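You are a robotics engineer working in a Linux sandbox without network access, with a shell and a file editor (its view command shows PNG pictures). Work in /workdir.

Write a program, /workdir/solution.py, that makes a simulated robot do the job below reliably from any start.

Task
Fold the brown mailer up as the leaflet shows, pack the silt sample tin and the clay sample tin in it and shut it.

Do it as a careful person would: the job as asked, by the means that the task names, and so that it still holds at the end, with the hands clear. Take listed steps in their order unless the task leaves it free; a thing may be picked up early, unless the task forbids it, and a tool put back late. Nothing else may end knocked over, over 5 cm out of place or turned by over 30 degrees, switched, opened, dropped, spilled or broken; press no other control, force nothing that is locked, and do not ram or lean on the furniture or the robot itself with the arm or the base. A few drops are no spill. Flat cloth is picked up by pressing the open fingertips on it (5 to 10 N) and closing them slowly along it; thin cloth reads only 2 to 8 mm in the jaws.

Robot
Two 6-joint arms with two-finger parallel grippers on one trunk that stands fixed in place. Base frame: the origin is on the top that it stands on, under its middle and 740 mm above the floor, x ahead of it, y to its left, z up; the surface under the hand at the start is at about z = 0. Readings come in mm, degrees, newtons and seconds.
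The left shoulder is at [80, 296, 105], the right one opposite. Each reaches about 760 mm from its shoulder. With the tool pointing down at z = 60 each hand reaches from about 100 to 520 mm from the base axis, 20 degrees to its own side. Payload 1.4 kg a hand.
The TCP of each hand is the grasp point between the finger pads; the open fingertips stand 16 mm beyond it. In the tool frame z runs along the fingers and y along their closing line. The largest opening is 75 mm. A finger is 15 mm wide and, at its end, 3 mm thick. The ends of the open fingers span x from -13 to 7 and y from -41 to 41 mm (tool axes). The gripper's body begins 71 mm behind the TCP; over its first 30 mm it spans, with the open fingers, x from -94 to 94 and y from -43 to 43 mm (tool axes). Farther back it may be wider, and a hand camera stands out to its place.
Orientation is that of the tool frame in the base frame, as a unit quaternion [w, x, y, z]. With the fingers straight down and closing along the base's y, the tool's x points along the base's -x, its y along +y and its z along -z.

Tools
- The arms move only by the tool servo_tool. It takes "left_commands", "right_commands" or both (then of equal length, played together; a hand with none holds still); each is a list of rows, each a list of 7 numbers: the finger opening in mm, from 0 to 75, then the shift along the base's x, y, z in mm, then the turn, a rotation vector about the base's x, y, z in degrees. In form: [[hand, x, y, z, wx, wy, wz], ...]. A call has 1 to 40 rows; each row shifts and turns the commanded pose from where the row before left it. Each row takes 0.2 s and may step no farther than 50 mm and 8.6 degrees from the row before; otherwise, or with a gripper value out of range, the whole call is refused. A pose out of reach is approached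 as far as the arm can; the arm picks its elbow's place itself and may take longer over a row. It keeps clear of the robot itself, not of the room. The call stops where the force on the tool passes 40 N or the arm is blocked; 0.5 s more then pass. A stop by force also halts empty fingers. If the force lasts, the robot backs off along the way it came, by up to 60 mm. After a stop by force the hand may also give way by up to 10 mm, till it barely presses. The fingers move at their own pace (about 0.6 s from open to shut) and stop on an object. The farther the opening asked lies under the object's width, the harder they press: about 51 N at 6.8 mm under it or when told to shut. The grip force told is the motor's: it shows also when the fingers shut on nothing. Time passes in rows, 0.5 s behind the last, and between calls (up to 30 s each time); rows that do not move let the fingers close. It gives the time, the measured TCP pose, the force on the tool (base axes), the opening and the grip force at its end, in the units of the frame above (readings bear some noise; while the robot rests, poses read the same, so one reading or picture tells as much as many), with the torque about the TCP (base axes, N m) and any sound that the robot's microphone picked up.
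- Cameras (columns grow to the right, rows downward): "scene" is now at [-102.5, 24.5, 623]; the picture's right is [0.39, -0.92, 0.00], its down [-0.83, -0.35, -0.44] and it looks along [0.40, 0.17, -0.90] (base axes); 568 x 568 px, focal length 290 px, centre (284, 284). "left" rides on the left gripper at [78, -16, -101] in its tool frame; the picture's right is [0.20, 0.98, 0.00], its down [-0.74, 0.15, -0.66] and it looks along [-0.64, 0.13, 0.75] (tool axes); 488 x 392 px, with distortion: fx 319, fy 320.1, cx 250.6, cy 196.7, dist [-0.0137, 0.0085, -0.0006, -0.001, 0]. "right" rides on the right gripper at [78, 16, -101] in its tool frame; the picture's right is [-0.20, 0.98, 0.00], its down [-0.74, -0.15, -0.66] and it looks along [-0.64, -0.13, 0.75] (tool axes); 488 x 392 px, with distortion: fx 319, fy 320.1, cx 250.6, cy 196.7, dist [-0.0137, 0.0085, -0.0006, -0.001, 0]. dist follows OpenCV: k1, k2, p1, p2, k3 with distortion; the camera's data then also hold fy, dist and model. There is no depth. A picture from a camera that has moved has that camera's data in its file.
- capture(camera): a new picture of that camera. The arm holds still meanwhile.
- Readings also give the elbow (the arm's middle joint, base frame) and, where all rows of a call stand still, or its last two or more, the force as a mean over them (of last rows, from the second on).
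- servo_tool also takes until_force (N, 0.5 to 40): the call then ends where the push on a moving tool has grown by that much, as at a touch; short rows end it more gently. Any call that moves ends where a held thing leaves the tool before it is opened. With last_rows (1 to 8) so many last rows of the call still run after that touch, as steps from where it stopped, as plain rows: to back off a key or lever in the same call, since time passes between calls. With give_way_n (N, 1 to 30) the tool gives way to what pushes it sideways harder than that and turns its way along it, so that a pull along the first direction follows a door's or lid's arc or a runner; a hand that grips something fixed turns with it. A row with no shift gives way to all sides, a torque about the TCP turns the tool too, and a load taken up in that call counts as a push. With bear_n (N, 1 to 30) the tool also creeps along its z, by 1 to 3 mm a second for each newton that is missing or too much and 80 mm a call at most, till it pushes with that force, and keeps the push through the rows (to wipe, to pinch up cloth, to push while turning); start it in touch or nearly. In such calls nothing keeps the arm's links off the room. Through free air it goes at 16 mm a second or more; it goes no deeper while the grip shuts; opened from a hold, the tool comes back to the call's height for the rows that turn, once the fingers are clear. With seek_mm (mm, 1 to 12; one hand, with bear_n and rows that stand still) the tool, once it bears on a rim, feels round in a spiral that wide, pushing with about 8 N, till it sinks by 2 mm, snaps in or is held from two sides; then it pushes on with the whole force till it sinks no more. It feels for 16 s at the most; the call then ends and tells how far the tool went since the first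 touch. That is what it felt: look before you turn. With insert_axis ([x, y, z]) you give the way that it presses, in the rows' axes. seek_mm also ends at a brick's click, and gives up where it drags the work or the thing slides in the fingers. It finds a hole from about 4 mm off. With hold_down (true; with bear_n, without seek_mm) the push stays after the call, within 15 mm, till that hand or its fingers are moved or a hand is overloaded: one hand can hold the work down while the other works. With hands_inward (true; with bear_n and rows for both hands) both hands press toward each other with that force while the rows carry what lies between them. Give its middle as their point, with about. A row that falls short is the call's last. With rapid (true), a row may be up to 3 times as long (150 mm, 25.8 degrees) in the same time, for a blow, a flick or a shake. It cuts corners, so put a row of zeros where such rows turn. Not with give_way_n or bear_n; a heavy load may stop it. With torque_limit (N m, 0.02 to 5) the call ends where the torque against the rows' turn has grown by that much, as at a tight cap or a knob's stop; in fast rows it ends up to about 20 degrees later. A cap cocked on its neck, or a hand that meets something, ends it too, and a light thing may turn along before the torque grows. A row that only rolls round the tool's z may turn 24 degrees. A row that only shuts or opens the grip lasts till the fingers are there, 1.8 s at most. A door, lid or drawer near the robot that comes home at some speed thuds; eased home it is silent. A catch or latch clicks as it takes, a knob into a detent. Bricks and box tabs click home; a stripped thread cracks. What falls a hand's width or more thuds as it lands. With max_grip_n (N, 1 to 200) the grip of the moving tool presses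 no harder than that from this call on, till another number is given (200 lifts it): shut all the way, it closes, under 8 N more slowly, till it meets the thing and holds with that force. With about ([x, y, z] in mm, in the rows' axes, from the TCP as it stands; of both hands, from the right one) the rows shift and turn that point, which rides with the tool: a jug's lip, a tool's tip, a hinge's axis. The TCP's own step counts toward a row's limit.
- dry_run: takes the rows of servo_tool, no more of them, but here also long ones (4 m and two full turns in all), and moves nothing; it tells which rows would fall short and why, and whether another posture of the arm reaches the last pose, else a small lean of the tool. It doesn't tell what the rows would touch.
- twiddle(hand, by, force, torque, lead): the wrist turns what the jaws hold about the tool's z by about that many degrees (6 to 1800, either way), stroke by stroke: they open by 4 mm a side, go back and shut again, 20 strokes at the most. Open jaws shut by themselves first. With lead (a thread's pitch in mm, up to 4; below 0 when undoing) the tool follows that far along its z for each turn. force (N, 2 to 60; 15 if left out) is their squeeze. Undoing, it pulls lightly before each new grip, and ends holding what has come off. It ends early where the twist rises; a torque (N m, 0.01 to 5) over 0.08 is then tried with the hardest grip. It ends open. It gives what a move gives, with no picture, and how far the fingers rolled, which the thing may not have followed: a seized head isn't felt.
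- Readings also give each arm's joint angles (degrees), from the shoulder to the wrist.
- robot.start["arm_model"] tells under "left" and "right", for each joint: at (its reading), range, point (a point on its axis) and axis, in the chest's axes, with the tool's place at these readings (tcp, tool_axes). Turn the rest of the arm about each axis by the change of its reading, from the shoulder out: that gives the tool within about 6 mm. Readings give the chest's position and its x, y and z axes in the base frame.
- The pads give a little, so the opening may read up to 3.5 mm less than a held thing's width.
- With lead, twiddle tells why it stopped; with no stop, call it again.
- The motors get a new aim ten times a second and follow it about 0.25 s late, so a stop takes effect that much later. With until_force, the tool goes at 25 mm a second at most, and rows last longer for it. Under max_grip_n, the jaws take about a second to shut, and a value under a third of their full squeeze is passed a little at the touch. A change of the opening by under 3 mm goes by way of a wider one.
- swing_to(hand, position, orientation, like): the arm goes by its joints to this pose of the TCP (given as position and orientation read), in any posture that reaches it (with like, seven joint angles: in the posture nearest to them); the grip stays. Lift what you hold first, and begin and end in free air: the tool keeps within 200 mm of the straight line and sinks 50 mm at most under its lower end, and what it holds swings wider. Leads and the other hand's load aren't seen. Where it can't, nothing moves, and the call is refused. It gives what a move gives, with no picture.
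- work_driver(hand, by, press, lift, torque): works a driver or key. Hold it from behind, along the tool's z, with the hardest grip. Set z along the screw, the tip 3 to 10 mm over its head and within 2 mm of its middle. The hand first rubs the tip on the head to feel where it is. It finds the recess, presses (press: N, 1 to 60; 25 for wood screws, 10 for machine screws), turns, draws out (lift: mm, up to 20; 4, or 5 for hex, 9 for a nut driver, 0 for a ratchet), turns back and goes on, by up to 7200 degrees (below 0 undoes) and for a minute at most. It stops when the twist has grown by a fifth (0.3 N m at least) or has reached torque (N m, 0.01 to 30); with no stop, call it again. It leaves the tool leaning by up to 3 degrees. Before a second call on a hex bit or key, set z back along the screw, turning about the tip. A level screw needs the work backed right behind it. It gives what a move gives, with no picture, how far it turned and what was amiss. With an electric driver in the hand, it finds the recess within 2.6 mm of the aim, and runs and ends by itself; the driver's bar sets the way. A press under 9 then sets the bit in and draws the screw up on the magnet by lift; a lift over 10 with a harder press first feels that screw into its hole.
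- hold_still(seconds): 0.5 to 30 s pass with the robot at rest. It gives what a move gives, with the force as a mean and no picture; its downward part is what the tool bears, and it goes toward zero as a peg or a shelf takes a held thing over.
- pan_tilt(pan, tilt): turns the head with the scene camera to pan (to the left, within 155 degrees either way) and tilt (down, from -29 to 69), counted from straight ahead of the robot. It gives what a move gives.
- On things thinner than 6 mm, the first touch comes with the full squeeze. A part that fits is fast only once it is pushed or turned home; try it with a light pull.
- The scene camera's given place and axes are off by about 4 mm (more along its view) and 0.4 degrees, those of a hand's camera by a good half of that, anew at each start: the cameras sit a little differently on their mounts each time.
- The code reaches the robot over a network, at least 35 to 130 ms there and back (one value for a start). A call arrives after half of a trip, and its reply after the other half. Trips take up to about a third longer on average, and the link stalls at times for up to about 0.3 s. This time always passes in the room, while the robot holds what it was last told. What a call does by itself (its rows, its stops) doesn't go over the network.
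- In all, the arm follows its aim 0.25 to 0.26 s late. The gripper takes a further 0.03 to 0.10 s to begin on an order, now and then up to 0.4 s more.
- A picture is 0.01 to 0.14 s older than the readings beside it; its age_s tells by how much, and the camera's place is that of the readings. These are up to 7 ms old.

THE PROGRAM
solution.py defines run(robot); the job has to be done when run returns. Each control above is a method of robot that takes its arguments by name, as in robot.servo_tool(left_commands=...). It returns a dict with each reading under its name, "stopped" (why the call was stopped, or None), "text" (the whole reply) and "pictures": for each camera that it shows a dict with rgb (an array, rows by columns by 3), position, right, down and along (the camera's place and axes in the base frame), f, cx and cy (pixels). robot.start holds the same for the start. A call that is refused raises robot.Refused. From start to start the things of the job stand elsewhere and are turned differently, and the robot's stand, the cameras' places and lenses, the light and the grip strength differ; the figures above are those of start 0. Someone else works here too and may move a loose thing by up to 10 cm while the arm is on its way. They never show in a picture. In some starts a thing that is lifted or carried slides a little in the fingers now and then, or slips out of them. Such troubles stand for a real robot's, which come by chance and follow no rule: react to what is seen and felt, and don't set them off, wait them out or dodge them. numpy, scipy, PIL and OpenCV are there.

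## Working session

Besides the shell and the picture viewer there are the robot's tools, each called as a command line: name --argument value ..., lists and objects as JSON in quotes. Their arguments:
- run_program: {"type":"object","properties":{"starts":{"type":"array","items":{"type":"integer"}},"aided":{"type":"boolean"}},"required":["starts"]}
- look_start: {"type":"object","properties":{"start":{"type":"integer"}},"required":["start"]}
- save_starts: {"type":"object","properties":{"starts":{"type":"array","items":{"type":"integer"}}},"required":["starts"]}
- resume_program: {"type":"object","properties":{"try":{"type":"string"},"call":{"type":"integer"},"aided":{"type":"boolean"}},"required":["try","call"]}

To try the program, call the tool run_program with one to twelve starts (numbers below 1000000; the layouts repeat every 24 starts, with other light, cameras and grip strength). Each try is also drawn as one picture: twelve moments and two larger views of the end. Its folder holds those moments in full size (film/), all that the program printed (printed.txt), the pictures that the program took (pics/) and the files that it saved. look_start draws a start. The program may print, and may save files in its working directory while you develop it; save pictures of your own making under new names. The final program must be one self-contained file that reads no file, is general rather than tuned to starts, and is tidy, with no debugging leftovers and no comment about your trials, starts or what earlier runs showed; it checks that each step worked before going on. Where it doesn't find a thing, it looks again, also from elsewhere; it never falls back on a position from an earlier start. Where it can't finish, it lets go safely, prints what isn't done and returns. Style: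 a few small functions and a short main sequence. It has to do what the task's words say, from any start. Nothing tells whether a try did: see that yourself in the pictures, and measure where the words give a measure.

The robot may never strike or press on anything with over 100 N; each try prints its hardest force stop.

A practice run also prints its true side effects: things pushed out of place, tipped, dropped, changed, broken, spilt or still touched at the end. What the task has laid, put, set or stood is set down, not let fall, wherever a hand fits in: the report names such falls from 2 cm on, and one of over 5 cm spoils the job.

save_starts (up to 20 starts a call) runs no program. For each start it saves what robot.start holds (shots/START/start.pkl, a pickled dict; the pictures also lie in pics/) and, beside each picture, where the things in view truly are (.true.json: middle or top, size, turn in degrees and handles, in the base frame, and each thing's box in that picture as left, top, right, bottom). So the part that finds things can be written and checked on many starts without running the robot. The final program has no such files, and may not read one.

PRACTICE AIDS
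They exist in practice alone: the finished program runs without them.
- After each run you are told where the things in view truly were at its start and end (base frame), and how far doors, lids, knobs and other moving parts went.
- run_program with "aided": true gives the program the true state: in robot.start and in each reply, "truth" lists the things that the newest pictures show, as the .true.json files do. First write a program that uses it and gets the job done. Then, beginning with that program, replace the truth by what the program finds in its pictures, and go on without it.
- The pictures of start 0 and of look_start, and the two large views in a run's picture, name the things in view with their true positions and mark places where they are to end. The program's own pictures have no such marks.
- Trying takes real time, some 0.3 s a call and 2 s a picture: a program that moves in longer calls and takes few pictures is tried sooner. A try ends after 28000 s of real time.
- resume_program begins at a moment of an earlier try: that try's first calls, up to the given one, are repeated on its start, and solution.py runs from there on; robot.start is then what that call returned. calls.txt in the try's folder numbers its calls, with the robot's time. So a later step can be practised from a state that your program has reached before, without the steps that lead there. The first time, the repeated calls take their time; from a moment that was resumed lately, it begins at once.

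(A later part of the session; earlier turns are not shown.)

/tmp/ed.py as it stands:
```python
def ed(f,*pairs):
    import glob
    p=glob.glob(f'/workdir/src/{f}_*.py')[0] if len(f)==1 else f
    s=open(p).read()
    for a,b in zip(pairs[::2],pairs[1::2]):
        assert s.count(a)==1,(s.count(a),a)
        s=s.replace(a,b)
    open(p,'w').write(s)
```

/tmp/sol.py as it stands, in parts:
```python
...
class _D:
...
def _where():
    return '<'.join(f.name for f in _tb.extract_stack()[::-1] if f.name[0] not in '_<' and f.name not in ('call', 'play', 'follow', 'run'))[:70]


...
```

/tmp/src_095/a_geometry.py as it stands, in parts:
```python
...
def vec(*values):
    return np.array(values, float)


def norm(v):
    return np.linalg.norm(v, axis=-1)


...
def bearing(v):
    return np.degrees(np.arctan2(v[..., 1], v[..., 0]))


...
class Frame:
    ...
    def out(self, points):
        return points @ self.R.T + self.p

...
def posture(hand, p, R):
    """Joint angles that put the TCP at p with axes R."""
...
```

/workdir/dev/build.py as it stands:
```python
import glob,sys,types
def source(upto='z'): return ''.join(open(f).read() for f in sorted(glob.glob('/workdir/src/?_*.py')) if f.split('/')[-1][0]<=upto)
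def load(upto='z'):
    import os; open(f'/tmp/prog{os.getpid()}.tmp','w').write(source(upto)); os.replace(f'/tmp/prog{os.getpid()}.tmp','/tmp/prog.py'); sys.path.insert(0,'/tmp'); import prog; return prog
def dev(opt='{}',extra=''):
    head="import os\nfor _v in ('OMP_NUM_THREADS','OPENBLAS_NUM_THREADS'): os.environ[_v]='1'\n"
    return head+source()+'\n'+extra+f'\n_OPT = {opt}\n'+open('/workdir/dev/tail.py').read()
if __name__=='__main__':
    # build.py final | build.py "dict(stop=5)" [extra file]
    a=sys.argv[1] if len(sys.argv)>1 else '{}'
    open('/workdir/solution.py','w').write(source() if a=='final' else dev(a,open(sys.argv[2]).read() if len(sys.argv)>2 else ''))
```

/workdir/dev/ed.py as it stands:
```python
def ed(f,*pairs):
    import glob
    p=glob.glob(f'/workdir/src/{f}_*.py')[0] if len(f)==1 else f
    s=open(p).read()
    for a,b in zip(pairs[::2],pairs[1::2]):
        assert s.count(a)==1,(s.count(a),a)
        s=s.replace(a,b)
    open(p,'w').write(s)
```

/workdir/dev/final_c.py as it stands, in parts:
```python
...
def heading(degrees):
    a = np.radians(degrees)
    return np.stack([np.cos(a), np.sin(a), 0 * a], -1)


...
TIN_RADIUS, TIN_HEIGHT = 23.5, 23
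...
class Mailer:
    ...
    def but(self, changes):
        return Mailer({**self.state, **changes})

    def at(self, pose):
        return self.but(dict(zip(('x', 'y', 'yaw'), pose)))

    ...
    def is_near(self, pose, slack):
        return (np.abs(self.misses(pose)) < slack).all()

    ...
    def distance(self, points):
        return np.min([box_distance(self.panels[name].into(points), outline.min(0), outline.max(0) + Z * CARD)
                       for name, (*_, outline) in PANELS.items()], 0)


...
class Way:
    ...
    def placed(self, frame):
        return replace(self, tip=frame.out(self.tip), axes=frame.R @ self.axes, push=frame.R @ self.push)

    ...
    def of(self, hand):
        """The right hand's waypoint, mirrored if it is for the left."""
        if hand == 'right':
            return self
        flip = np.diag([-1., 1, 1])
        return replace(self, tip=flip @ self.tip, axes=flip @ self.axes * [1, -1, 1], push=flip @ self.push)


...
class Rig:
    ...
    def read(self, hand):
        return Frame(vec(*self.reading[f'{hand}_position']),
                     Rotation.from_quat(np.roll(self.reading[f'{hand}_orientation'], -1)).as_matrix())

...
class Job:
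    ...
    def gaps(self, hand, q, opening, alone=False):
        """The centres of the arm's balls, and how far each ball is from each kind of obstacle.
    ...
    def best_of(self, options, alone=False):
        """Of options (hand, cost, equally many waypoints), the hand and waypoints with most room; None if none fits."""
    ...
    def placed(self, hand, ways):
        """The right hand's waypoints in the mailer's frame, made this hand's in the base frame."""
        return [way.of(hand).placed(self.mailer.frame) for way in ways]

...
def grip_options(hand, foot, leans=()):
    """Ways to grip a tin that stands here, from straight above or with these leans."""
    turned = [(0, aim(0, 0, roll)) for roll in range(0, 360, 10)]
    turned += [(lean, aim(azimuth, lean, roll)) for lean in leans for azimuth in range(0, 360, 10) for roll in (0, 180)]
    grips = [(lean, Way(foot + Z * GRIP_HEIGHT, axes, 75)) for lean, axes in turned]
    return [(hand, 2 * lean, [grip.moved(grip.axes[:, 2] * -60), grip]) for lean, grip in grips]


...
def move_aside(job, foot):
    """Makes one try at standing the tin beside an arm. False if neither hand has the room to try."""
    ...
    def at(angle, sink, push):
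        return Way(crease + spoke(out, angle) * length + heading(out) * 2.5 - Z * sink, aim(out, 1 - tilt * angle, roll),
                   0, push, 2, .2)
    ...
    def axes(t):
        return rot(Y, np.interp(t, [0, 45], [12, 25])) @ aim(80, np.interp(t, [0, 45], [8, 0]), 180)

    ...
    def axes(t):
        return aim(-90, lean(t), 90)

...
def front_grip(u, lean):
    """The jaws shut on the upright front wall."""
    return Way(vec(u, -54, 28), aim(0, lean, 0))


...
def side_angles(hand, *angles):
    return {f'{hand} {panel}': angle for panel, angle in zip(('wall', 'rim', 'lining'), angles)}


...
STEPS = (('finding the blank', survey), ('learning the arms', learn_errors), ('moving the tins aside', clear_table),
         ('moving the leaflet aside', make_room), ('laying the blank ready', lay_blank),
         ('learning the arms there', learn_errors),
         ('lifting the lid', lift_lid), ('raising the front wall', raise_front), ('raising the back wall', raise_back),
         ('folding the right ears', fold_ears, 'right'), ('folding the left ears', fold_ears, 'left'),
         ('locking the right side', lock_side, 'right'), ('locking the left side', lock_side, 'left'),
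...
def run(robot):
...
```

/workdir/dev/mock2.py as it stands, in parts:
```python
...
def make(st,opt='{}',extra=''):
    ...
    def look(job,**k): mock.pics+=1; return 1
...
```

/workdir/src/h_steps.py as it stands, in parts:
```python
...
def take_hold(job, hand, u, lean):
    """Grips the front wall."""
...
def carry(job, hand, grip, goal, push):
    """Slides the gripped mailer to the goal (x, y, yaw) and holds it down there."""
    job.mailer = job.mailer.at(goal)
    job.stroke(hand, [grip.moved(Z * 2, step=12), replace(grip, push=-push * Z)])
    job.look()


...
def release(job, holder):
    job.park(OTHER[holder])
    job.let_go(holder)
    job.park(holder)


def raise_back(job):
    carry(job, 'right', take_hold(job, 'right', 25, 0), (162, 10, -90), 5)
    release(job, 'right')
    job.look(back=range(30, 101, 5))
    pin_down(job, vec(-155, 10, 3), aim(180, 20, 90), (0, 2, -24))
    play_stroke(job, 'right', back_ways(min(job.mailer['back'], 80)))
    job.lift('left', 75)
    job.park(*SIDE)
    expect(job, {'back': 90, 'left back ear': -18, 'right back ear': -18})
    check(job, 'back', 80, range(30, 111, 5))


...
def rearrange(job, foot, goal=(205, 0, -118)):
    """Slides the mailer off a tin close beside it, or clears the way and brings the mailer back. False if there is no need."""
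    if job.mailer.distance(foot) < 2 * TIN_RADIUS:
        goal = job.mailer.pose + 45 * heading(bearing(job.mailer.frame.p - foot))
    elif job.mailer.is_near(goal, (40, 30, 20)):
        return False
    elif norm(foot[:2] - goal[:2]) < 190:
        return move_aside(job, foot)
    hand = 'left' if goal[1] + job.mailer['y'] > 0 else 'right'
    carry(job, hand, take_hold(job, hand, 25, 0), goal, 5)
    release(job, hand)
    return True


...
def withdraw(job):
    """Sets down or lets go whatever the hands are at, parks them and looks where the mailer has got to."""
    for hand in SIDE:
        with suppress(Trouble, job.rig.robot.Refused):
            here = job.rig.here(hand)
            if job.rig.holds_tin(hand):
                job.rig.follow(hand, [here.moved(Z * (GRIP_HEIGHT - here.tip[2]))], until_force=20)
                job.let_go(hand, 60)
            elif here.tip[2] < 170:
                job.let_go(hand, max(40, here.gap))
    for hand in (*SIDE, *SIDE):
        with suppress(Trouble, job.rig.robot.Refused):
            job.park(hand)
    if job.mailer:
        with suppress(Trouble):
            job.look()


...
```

View /tmp/a.png

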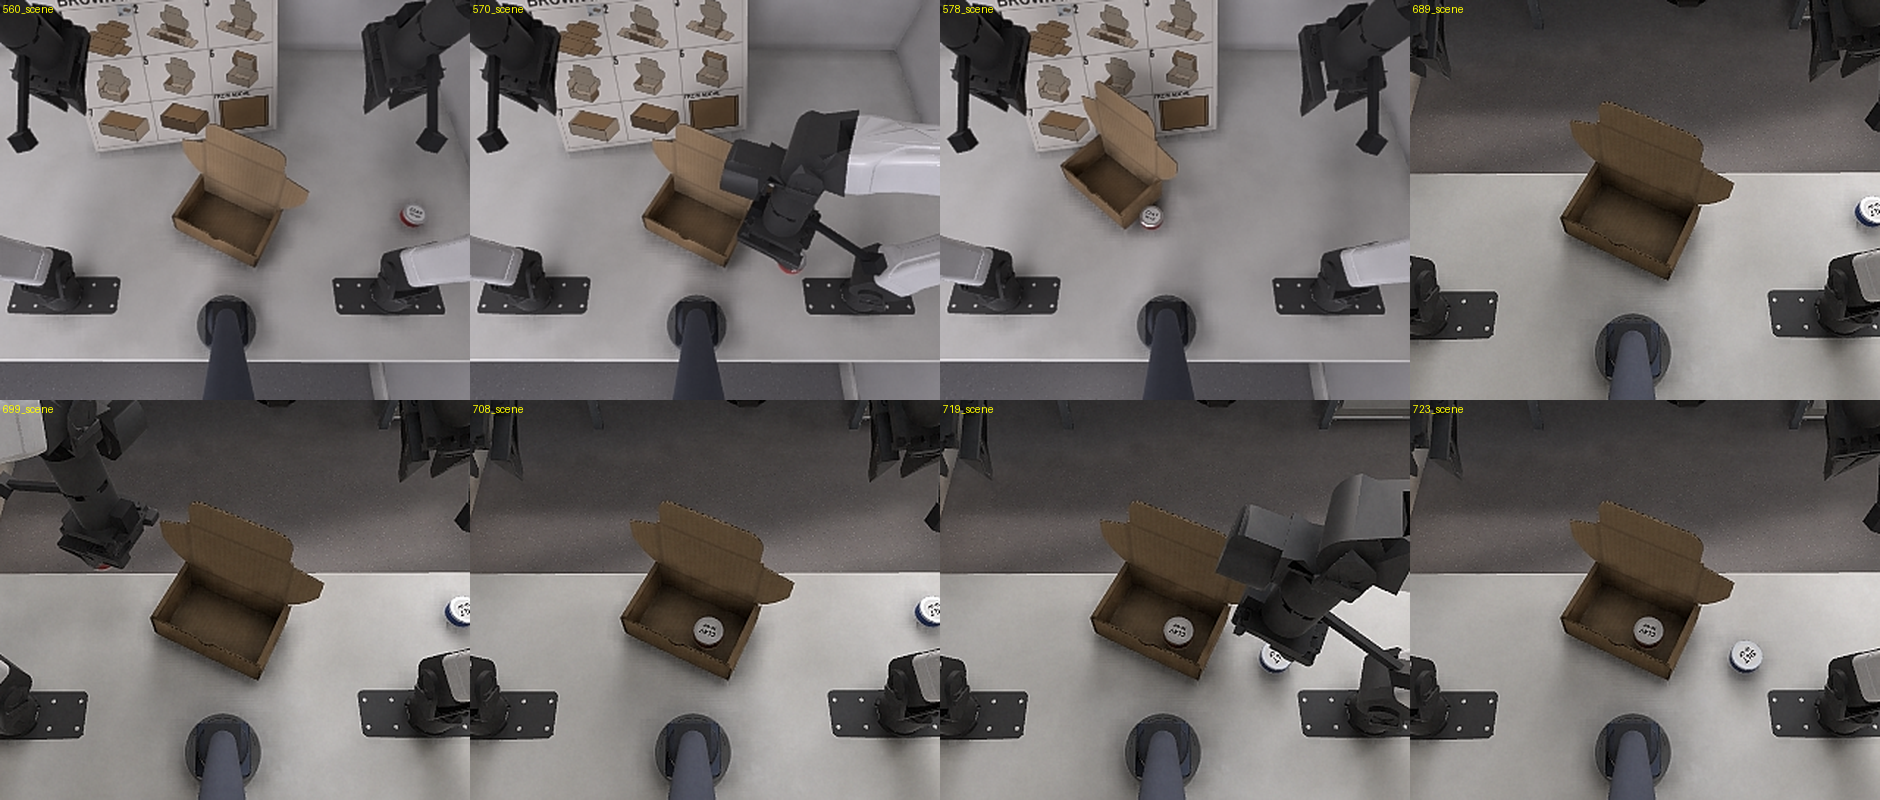

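```bash
cd /workdir/dev; cat > pk3.py <<'EOF'
import sys,os,time
from mock2 import make
os.makedirs(f'/tmp/w{os.getpid()}',exist_ok=True); os.chdir(f'/tmp/w{os.getpid()}')
for pose,tin in eval(sys.argv[1]):
    S,mock=make(0,'dict(mock=1)'); np=S.np; out=[]
    def prep(job):
        a={'front':90,'back':90,'left front ear':90,'right front ear':90,'left back ear':90,'right back ear':90}
        for h in S.SIDE: a.update(S.side_angles(h,90,81,99))
        job.mailer=job.mailer.at(pose).but(a)
        job.tins=[job.mailer.frame.out(S.vec(*tin,0)),job.mailer.frame.out(S.vec(28,0,0))]; mock.tins=list(job.tins)
        play=job.rig.play
        def logged(rows,**k):
            for h,r in rows.items():
                if r:
                    q=np.array([S.posture(h,f.p,f.R) for f,_ in r]); g=job.gaps(h,q,50)[1][...,2]; w=S._where()
                    if 'put_in' not in w or 'approach' in w: out.append((w.split('<')[1][:5] if '<' in w else w,len(r),round(g[:,~S.IS_FINGER].min()),round(g.min()),round(S.bearing(r[-1][0].R[:,0])-pose[2])))
            return play(rows,**k)
        job.rig.play=logged
    S.STEPS=(S.STEPS[0],('prep',prep),S.STEPS[13])
    print(pose,tin,end=' '); S.run(mock); print('  ',out[:9])
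EOF
A="[((205,0,-118),(165,9)),((205,0,-118),(150,-20)),((205,0,-118),(190,30))]"; B="[((205,0,-118),(-165,9)),((205,0,-118),(-190,-10)),((205,0,-118),(190,-10))]"
(python3 pk3.py "$A" > /tmp/p1.txt 2>&1 & python3 pk3.py "$B" > /tmp/p2.txt 2>&1; wait); cat /tmp/p1.txt /tmp/p2.txt
python3 - <<'EOF'
from ed import ed
ed('h', """def rearrange(job, foot""", """def packing_grip(job, foot):
    \"\"\"The best hand and ways to take a tin; close to the mailer, the hand's camera had better point away from it.\"\"\"
    towards = job.mailer.frame.p - foot
    weight = 30 * (norm(towards) < 290) / norm(towards)
    return job.best_of([(hand, weight * ways[0].axes[:, 0] @ towards, ways)
                        for hand in SIDE for _, _, ways in grip_options(hand, foot)])


def rearrange(job, foot""",
"job.best_of([option for hand in SIDE for option in grip_options(hand, loose[0])])", "packing_grip(job, loose[0])")
EOF
(python3 pk3.py "$A" > /tmp/p1.txt 2>&1 & python3 pk3.py "$B" > /tmp/p2.txt 2>&1; wait); cat /tmp/p1.txt /tmp/p2.txt; grep -n "BALLS = " -A22 ../src/a_geometry.py
```

```text
(205, 0, -118) (165, 9) ALL OK 32.2 
   [('trave', 30, 20, 14, 48), ('pick_', 2, 20, 14, 48), ('pick_', 3, 17, 9, 48), ('pick_', 8, 17, 9, 48), ('trave', 13, 19, 13, 0)]
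(205, 0, -118) (150, -20) ALL OK 33.4 
   [('trave', 30, 38, 27, 78), ('pick_', 2, 46, 21, 78), ('pick_', 3, 26, 6, 78), ('pick_', 8, 26, 6, 78), ('trave', 20, 34, 19, 0)]
(205, 0, -118) (190, 30) ALL OK 30.4 
   [('trave', 12, 22, 16, 278), ('pick_', 2, 22, 17, 278), ('pick_', 3, 11, 11, 278), ('pick_', 8, 11, 11, 278), ('trave', 22, 19, 19, 0)]
(205, 0, -118) (-165, 9) ALL OK 29.0 
   [('trave', 8, 30, 26, -22), ('pick_', 2, 30, 26, -22), ('pick_', 3, 30, 26, -22), ('pick_', 8, 30, 26, -22), ('trave', 21, 20, 20, 180)]
(205, 0, -118) (-190, -10) ALL OK 27.0 
   [('trave', 5, 33, 29, 278), ('pick_', 2, 33, 29, 278), ('pick_', 3, 33, 29, 278), ('pick_', 8, 33, 29, 278), ('trave', 14, 27, 27, 180)]
(205, 0, -118) (190, -10) ALL OK 54.400000000000006 
   [('trave', 24, 57, 20, 48), ('pick_', 2, 40, 37, 48), ('pick_', 3, 10, 10, 48), ('pick_', 8, 10, 10, 48), ('trave', 38, 47, 20, 18), ('set_d', 1, 128, 128, 18), ('set_d', 5, 128, 128, 18), ('set_d', 11, 116, 116, 18), ('trave', 10, 111, 111, -50)]
(205, 0, -118) (165, 9) ALL OK 30.6 
   [('trave', 24, 17, 12, 38), ('pick_', 2, 17, 12, 38), ('pick_', 3, 16, 9, 38), ('pick_', 8, 16, 9, 38), ('trave', 11, 19, 14, 0)]
(205, 0, -118) (150, -20) ALL OK 27.599999999999998 
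   [('trave', 18, 19, 14, -2), ('pick_', 2, 25, 21, -2), ('pick_', 3, 18, 6, -2), ('pick_', 8, 18, 6, -2), ('trave', 3, 23, 19, 0)]
(205, 0, -118) (190, 30) ALL OK 29.2 
   [('trave', 16, 16, 11, 38), ('pick_', 2, 12, 11, 38), ('pick_', 3, 11, 11, 38), ('pick_', 8, 11, 11, 38), ('trave', 13, 29, 17, 0)]
(205, 0, -118) (-165, 9) ALL OK 27.200000000000003 
   [('trave', 5, 16, 11, 288), ('pick_', 2, 16, 11, 288), ('pick_', 3, 16, 11, 288), ('pick_', 8, 16, 11, 288), ('trave', 15, 26, 23, 180)]
(205, 0, -118) (-190, -10) ALL OK 26.800000000000004 
   [('trave', 5, 25, 25, 268), ('pick_', 2, 25, 25, 268), ('pick_', 3, 25, 25, 268), ('pick_', 8, 25, 25, 268), ('trave', 13, 27, 27, 180)]
(205, 0, -118) (190, -10) ALL OK 54.400000000000006 
   [('trave', 24, 57, 20, 48), ('pick_', 2, 40, 37, 48), ('pick_', 3, 10, 10, 48), ('pick_', 8, 10, 10, 48), ('trave', 38, 47, 20, 18), ('set_d', 1, 128, 128, 18), ('set_d', 5, 128, 128, 18), ('set_d', 11, 116, 116, 18), ('trave', 10, 111, 111, -50)]
110:BALLS = np.array(
111-    [(0, 0, 0, 0, 45), (0, 12, 0, 38, 54)] + [(1, 0, 0, z, 38) for z in (50, 100, 150, 200)] + [(1, 0, 0, 264, 50)]
112-    + [(2, -50, 0, 10, 42)] + [(2, -60, 0, z, 33) for z in (60, 110, 160, 205)]
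113-    + [(3, 0, 0, 0, 47), (3, -20, 0, 36, 37), (3, -66, 0, 72, 46), (4, 0, 0, -8, 32), (4, 0, 0, 30, 30)]
114-    + [(6, -44, 0, -102, 30)] + [(6, x, y, -72, 17) for x in (-80, -45, -10) for y in (-28, 0, 28)]
115-    + [(6, 85, -17, -109, 19), (6, 55, -13, -108, 11), (6, 30, -10, -108, 11), (6, 5, -8, -108, 11)], float)
116:FINGER_BALLS = np.array([(1, 1, 11, 6), (-3, 2, 1, 9), (-3, 4, -14, 10), (-19, 4, -13, 9), (-5, 7, -33, 12),
117-                         (-28, 7, -31, 12), (-7, 11, -51, 14), (-42, 11, -49, 14)], float)
118-BALL_LINK = np.r_[BALLS[:, 0], [6] * 2 * len(FINGER_BALLS)].astype(int)
119-BALL_RADIUS = np.r_[BALLS[:, 4], FINGER_BALLS[:, 3], FINGER_BALLS[:, 3]]
120-STAND = np.array([(-9, 0, 28, 56), (-14, 0, 84, 41)] + [(8 - z * .27, 0, z, 27) for z in range(125, 380, 35)]
121-                 + [(8 - z * .27, 0, z, 41 - z * .047) for z in range(400, 560, 25)], float)
122-PLATES = np.array([(58, y, z) for y in (-370, -230, 230, 370) for z in (10, 48)], float)
123-
124-
125-def arm_base(hand):
126-    return vec(60, 300 * SIDE[hand], 0)
127-
128-
129-def chain(hand, q):
130-    """Places of the six joints and the TCP, the links' axes and the joints' axes, for any array of postures."""
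131-    s, q = SIDE[hand], np.asarray(q, float) - [0, 0, 0, 0, 90, 0]
132-    local = np.array([-s * Z, Y, Y, Y, -s * X, -s * Z])
133-    R = [rot(local[0], q[..., 0])]
134-    for j in range(1, 6):
135-        R.append(R[-1] @ rot(local[j], q[..., j]))
136-    R = np.stack(R, -3)
137-    steps = apply(R, LINKS)
138-    points = arm_base(hand) + 64 * Z + np.cumsum(np.insert(steps, 0, 0, axis=-2), -2)
```

```bash
cd /workdir/dev; python3 - <<'EOF'
from ed import ed
import re
s=open('../src/h_steps.py').read()
a=s.index('def packing_grip'); b=s.index('def rearrange')
open('../src/h_steps.py','w').write(s[:a]+s[b:])
ed('h', "packing_grip(job, loose[0])", "job.best_of([option for hand in SIDE for option in grip_options(hand, loose[0])])",
"""    if job.mailer.distance(foot) < 2 * TIN_RADIUS:
        goal = job.mailer.pose + 45 * heading(bearing(job.mailer.frame.p - foot))
""", """    if job.mailer.distance(foot) < 105:
        goal = job.mailer.pose + Y * np.copysign(55, job.mailer['y'] - foot[1])
""",
"""    elif norm(foot[:2] - goal[:2]) < 190:
        return move_aside(job, foot)
    hand = 'left' if goal[1] + job.mailer['y'] > 0 else 'right'
    carry(job, hand, take_hold(job, hand, 25, 0), goal, 5)
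    release(job, hand)
    return True
""", """    elif norm(foot[:2] - goal[:2]) < 215:
        return move_aside(job, foot)
    slide_mailer(job, goal)
    return True
""",
"""def raise_back(job):
""", """def slide_mailer(job, goal):
    \"\"\"Slides the mailer by its front wall, with the hand and grip that have most room here and there.\"\"\"
    def room(hand, u, lean):
        ways = [front_grip(u, lean).of(hand).placed(mailer.frame) for mailer in (job.mailer, job.mailer.at(goal))]
        ease = job.ease(hand, np.array([way.tip for way in ways]), np.array([way.axes for way in ways]), 56, alone=True)
        return min(*ease, 25) - lean / 10 - u / 20
    hand, u, lean = max(product(SIDE, (25, 38, 50), (0, 15, 30)), key=lambda option: room(*option))
    carry(job, hand, take_hold(job, hand, u, lean), goal, 5)
    release(job, hand)


def raise_back(job):
""",
"""parks them and looks where the mailer has got to.\"\"\"""", """parks them and fetches the mailer back if it has strayed.\"\"\"""",
"""        with suppress(Trouble):
            job.look()
""", """        with suppress(Trouble, job.rig.robot.Refused):
            job.look()
            if job.mailer['front'] > 70 and job.mailer['lid'] < 20 and not job.mailer.is_near((205, 0, -90), (60, 75, 45)):
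                slide_mailer(job, (195, 0, -90))
""")
EOF
cat > pk4.py <<'EOF'
import sys,os,time
from mock2 import make
os.makedirs(f'/tmp/w{os.getpid()}',exist_ok=True); os.chdir(f'/tmp/w{os.getpid()}')
for pose in eval(sys.argv[1]):
    S,mock=make(0,'dict(mock=1)'); np=S.np
    def prep(job):
        job.mailer=job.mailer.at(pose).but({'front':91,'back':83,'left front ear':-33,'right front ear':-33,'left back ear':-18,'right back ear':-18,'right wing':22})
        job.tins=[S.vec(215,400,0),S.vec(215,-400,0)]; mock.tins=list(job.tins)
        th=S.take_hold
        S.take_hold=lambda j,*a:(print(a,end=' '),th(j,*a))[1]
        S.withdraw(job)
    S.STEPS=(S.STEPS[0],('prep',prep))
    print(pose,end=' '); S.run(mock); print('  ',S._D.job.mailer.pose, [l for l in S._D.lines if 'MOCK' in l][1:4])
EOF
(timeout 100 python3 pk4.py "[(116,21,-109),(121,15,-105),(130,0,-90),(290,60,-100),(200,-110,-70),(200,110,-90)]" > /tmp/p1.txt 2>&1 & timeout 100 python3 pk.py "[((205,0,-118),(165,9)),((205,0,-118),(113,0)),((205,0,-118),(-170,0)),((295,112,-131),(113,0)),((260,-60,-118),None),((205,60,-118),None)]" > /tmp/p2.txt 2>&1; wait); cat /tmp/p1.txt /tmp/p2.txt | cut -c1-400
```

```text
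(116, 21, -109) ('left', 50, 15) ALL OK 17.6 
   [195.   0. -90.] []
(121, 15, -105) ('left', 50, 15) ALL OK 17.400000000000002 
   [195.   0. -90.] []
(130, 0, -90) ('right', 50, 15) ALL OK 17.6 
   [195.   0. -90.] []
(290, 60, -100) ('left', 25, 0) ALL OK 18.200000000000003 
   [195.   0. -90.] []
(200, -110, -70) ('right', 25, 0) ALL OK 20.2 
   [195.   0. -90.] []
(200, 110, -90) ('left', 25, 0) ALL OK 19.6 
   [195.   0. -90.] []
(205, 0, -118) (165, 9) ALL OK 100.80000000000003 
   [array([28., -3.,  0.]), array([-28.,  -3.,   0.])] [ 205.    0. -118.] ["4   MOCK right servo_tool<travel<park<survey<persist {'wall': -66}"]
(205, 0, -118) (113, 0) ALL OK 118.60000000000002 
   [array([28., -3.,  0.]), array([-28.,  -3.,   0.])] [ 205.    0. -118.] ["4   MOCK right servo_tool<travel<park<survey<persist {'wall': -66}"]
(205, 0, -118) (-170, 0) ALL OK 121.4 
   [array([28., -3.,  0.]), array([-28.,  -3.,   0.])] [ 205.    0. -118.] ["4   MOCK right servo_tool<travel<park<survey<persist {'wall': -66}"]
(295, 112, -131) (113, 0) trouble 2 23 Trouble('the left hand cannot reach there') ['pack_tins:2069', 'rearrange:2056', 'slide_mailer:1907'] 
trouble 2 34 Trouble('the right hand cannot reach there') ['pack_tins:2076', 'put_in:2038', 'stroke:1020'] 
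trouble 2 42 NoWay('no free way is found for the left arm') ['pack_tins:2069', 'rearrange:2056', 'slide_mailer:1907'] 
trouble 2 48 NoWay('no free way is found for the left arm') ['pack_tins:2076', 'put_in:2036', 'approach:1013'] 
trouble 2 52 NoWay('no free way is found for the left arm') ['pack_tins:2069', 'rearrange:2056', 'slide_mailer:1907'] 
FAILED 2 Trouble(NoWay('no free way is found for the left arm')) ['persist:2163'] 
   [array([190., -10.,   0.]), array([ -40., -141.,    0.])] [ 295.  277. -131.] ["4   MOCK right servo_tool<travel<park<survey<persist {'wall': -66}", "33   MOCK right servo_tool<travel<reach<approach<put_in<pack_tins< {'other': -26, 'joint': 2}", "34   MOCK right servo_tool<withdraw<persist {'other': -38}"]
(260, -60, -118) None ALL OK 68.80000000000001 
   [array([-28.,  -3.,   0.]), array([28., -3.,  0.])] [ 205.    0. -118.] ["4   MOCK right servo_tool<travel<park<survey<persist {'wall': -66}"]
(205, 60, -118) None ALL OK 68.8 
   [array([-28.,  -3.,   0.]), array([28., -3.,  0.])] [ 205.    0. -118.] ["4   MOCK right servo_tool<travel<park<survey<persist {'wall': -66}"]
```

```bash
cd /workdir/dev; python3 - <<'EOF'
from ed import ed
ed('h', "job.mailer.distance(foot) < 105:", "job.mailer.distance(foot) < (105 if abs(job.mailer['y']) < 80 else 50):")
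EOF
(timeout 100 python3 mock2.py "dict()" 0 > /tmp/p1.txt 2>&1 & timeout 100 python3 pk.py "[((205,0,-118),(165,9)),((205,0,-118),(113,0)),((295,112,-131),(113,0))]" > /tmp/p2.txt 2>&1; wait); cat /tmp/p1.txt /tmp/p2.txt | cut -c1-300; python3 build.py final; cp ../solution.py final_d.py; python3 -c "import ast;ast.parse(open('/workdir/solution.py').read())"; diff final_c.py final_d.py; head -30 ../solution.py; grep -n -i "start[0-9 ]\|trial\|debug\|open(\|truth\|earlier run" ../solution.py | head -20
```

```text
# 0 ALL OK 918.5999999999997 
   pics 101 cpu 38 pushes 2
(205, 0, -118) (165, 9) ALL OK 100.80000000000003 
   [array([28., -3.,  0.]), array([-28.,  -3.,   0.])] [ 205.    0. -118.] ["4   MOCK right servo_tool<travel<park<survey<persist {'wall': -66}"]
(205, 0, -118) (113, 0) ALL OK 118.60000000000002 
   [array([28., -3.,  0.]), array([-28.,  -3.,   0.])] [ 205.    0. -118.] ["4   MOCK right servo_tool<travel<park<survey<persist {'wall': -66}"]
(295, 112, -131) (113, 0) ALL OK 128.8 
   [array([28., -3.,  0.]), array([-28.,  -3.,   0.])] [ 205.    0. -118.] ["4   MOCK right servo_tool<travel<park<survey<persist {'wall': -66}"]
1897a1898,1908
> def slide_mailer(job, goal):
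>     """Slides the mailer by its front wall, with the hand and grip that have most room here and there."""
>     def room(hand, u, lean):
>         ways = [front_grip(u, lean).of(hand).placed(mailer.frame) for mailer in (job.mailer, job.mailer.at(goal))]
>         ease = job.ease(hand, np.array([way.tip for way in ways]), np.array([way.axes for way in ways]), 56, alone=True)
>         return min(*ease, 25) - lean / 10 - u / 20
>     hand, u, lean = max(product(SIDE, (25, 38, 50), (0, 15, 30)), key=lambda option: room(*option))
>     carry(job, hand, take_hold(job, hand, u, lean), goal, 5)
>     release(job, hand)
> 
> 
2037,2038c2048,2049
<     if job.mailer.distance(foot) < 2 * TIN_RADIUS:
<         goal = job.mailer.pose + 45 * heading(bearing(job.mailer.frame.p - foot))
---
>     if job.mailer.distance(foot) < (105 if abs(job.mailer['y']) < 80 else 50):
>         goal = job.mailer.pose + Y * np.copysign(55, job.mailer['y'] - foot[1])
2041c2052
<     elif norm(foot[:2] - goal[:2]) < 190:
---
>     elif norm(foot[:2] - goal[:2]) < 215:
2043,2045c2054
<     hand = 'left' if goal[1] + job.mailer['y'] > 0 else 'right'
<     carry(job, hand, take_hold(job, hand, 25, 0), goal, 5)
<     release(job, hand)
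---
>     slide_mailer(job, goal)
2124c2133
<     """Sets down or lets go whatever the hands are at, parks them and looks where the mailer has got to."""
---
>     """Sets down or lets go whatever the hands are at, parks them and fetches the mailer back if it has strayed."""
2137c2146
<         with suppress(Trouble):
---
>         with suppress(Trouble, job.rig.robot.Refused):
2138a2148,2149
>             if job.mailer['front'] > 70 and job.mailer['lid'] < 20 and not job.mailer.is_near((205, 0, -90), (60, 75, 45)):
>                 slide_mailer(job, (195, 0, -90))
"""Folds the brown mailer as its leaflet shows, packs the two sample tins in it and shuts it.

Units are mm, degrees and newtons. The mailer's own frame has its origin under the middle of the base panel, u towards
the right side wall, v towards the lid and z up. Strokes are written in that frame for the right hand and are
mirrored for the left.
"""
import re
from contextlib import suppress
from dataclasses import dataclass, replace
from itertools import product

import cv2
import numpy as np
from scipy.ndimage import distance_transform_edt, map_coordinates
from scipy.optimize import least_squares
from scipy.sparse.csgraph import dijkstra
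from scipy.spatial.transform import Rotation

X, Y, Z = np.eye(3)
SIDE = {'left': 1, 'right': -1}
OTHER = {'left': 'right', 'right': 'left'}


class Trouble(Exception):
    """A step did not work."""


class NoWay(Trouble):
    """A hand cannot work at a place, and has touched nothing."""

917:            q = start + along * (goal - start)
919:        q = start + self.random.uniform(-.5, 1.5, (count, 1)).clip(0, 1) * (goal - start)
928:        start = self.rig.q(hand)
1462:    """Makes one of the table's pushes. False if no hand can, or there is no table to start from."""
1550:    """Reaches in from the side under the lid, which is raised to the start angle, and holds it past upright."""
1555:    beside = at(start - 7, 140, 0, step=12)
1556:    return [beside.moved(Z * 40), beside, at(start - 7, push=0), *(at(t) for t in np.linspace(start, 97, 7)[:-1]),
1590:    """Takes the lid from the start angle far over the base, so that the back wall springs back to upright."""
1608:    """Pushes the flap from behind till the back wall, which leans outwards at the start angle, is upright."""
1610:    first, last = (Way(behind_lid(50, 185, t), axes, step=15) for t in (start - 11, 80))
1617:    and the fingertips' height. They start low and rise, or the wall would tip inwards and jam the ear on the card."""
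```

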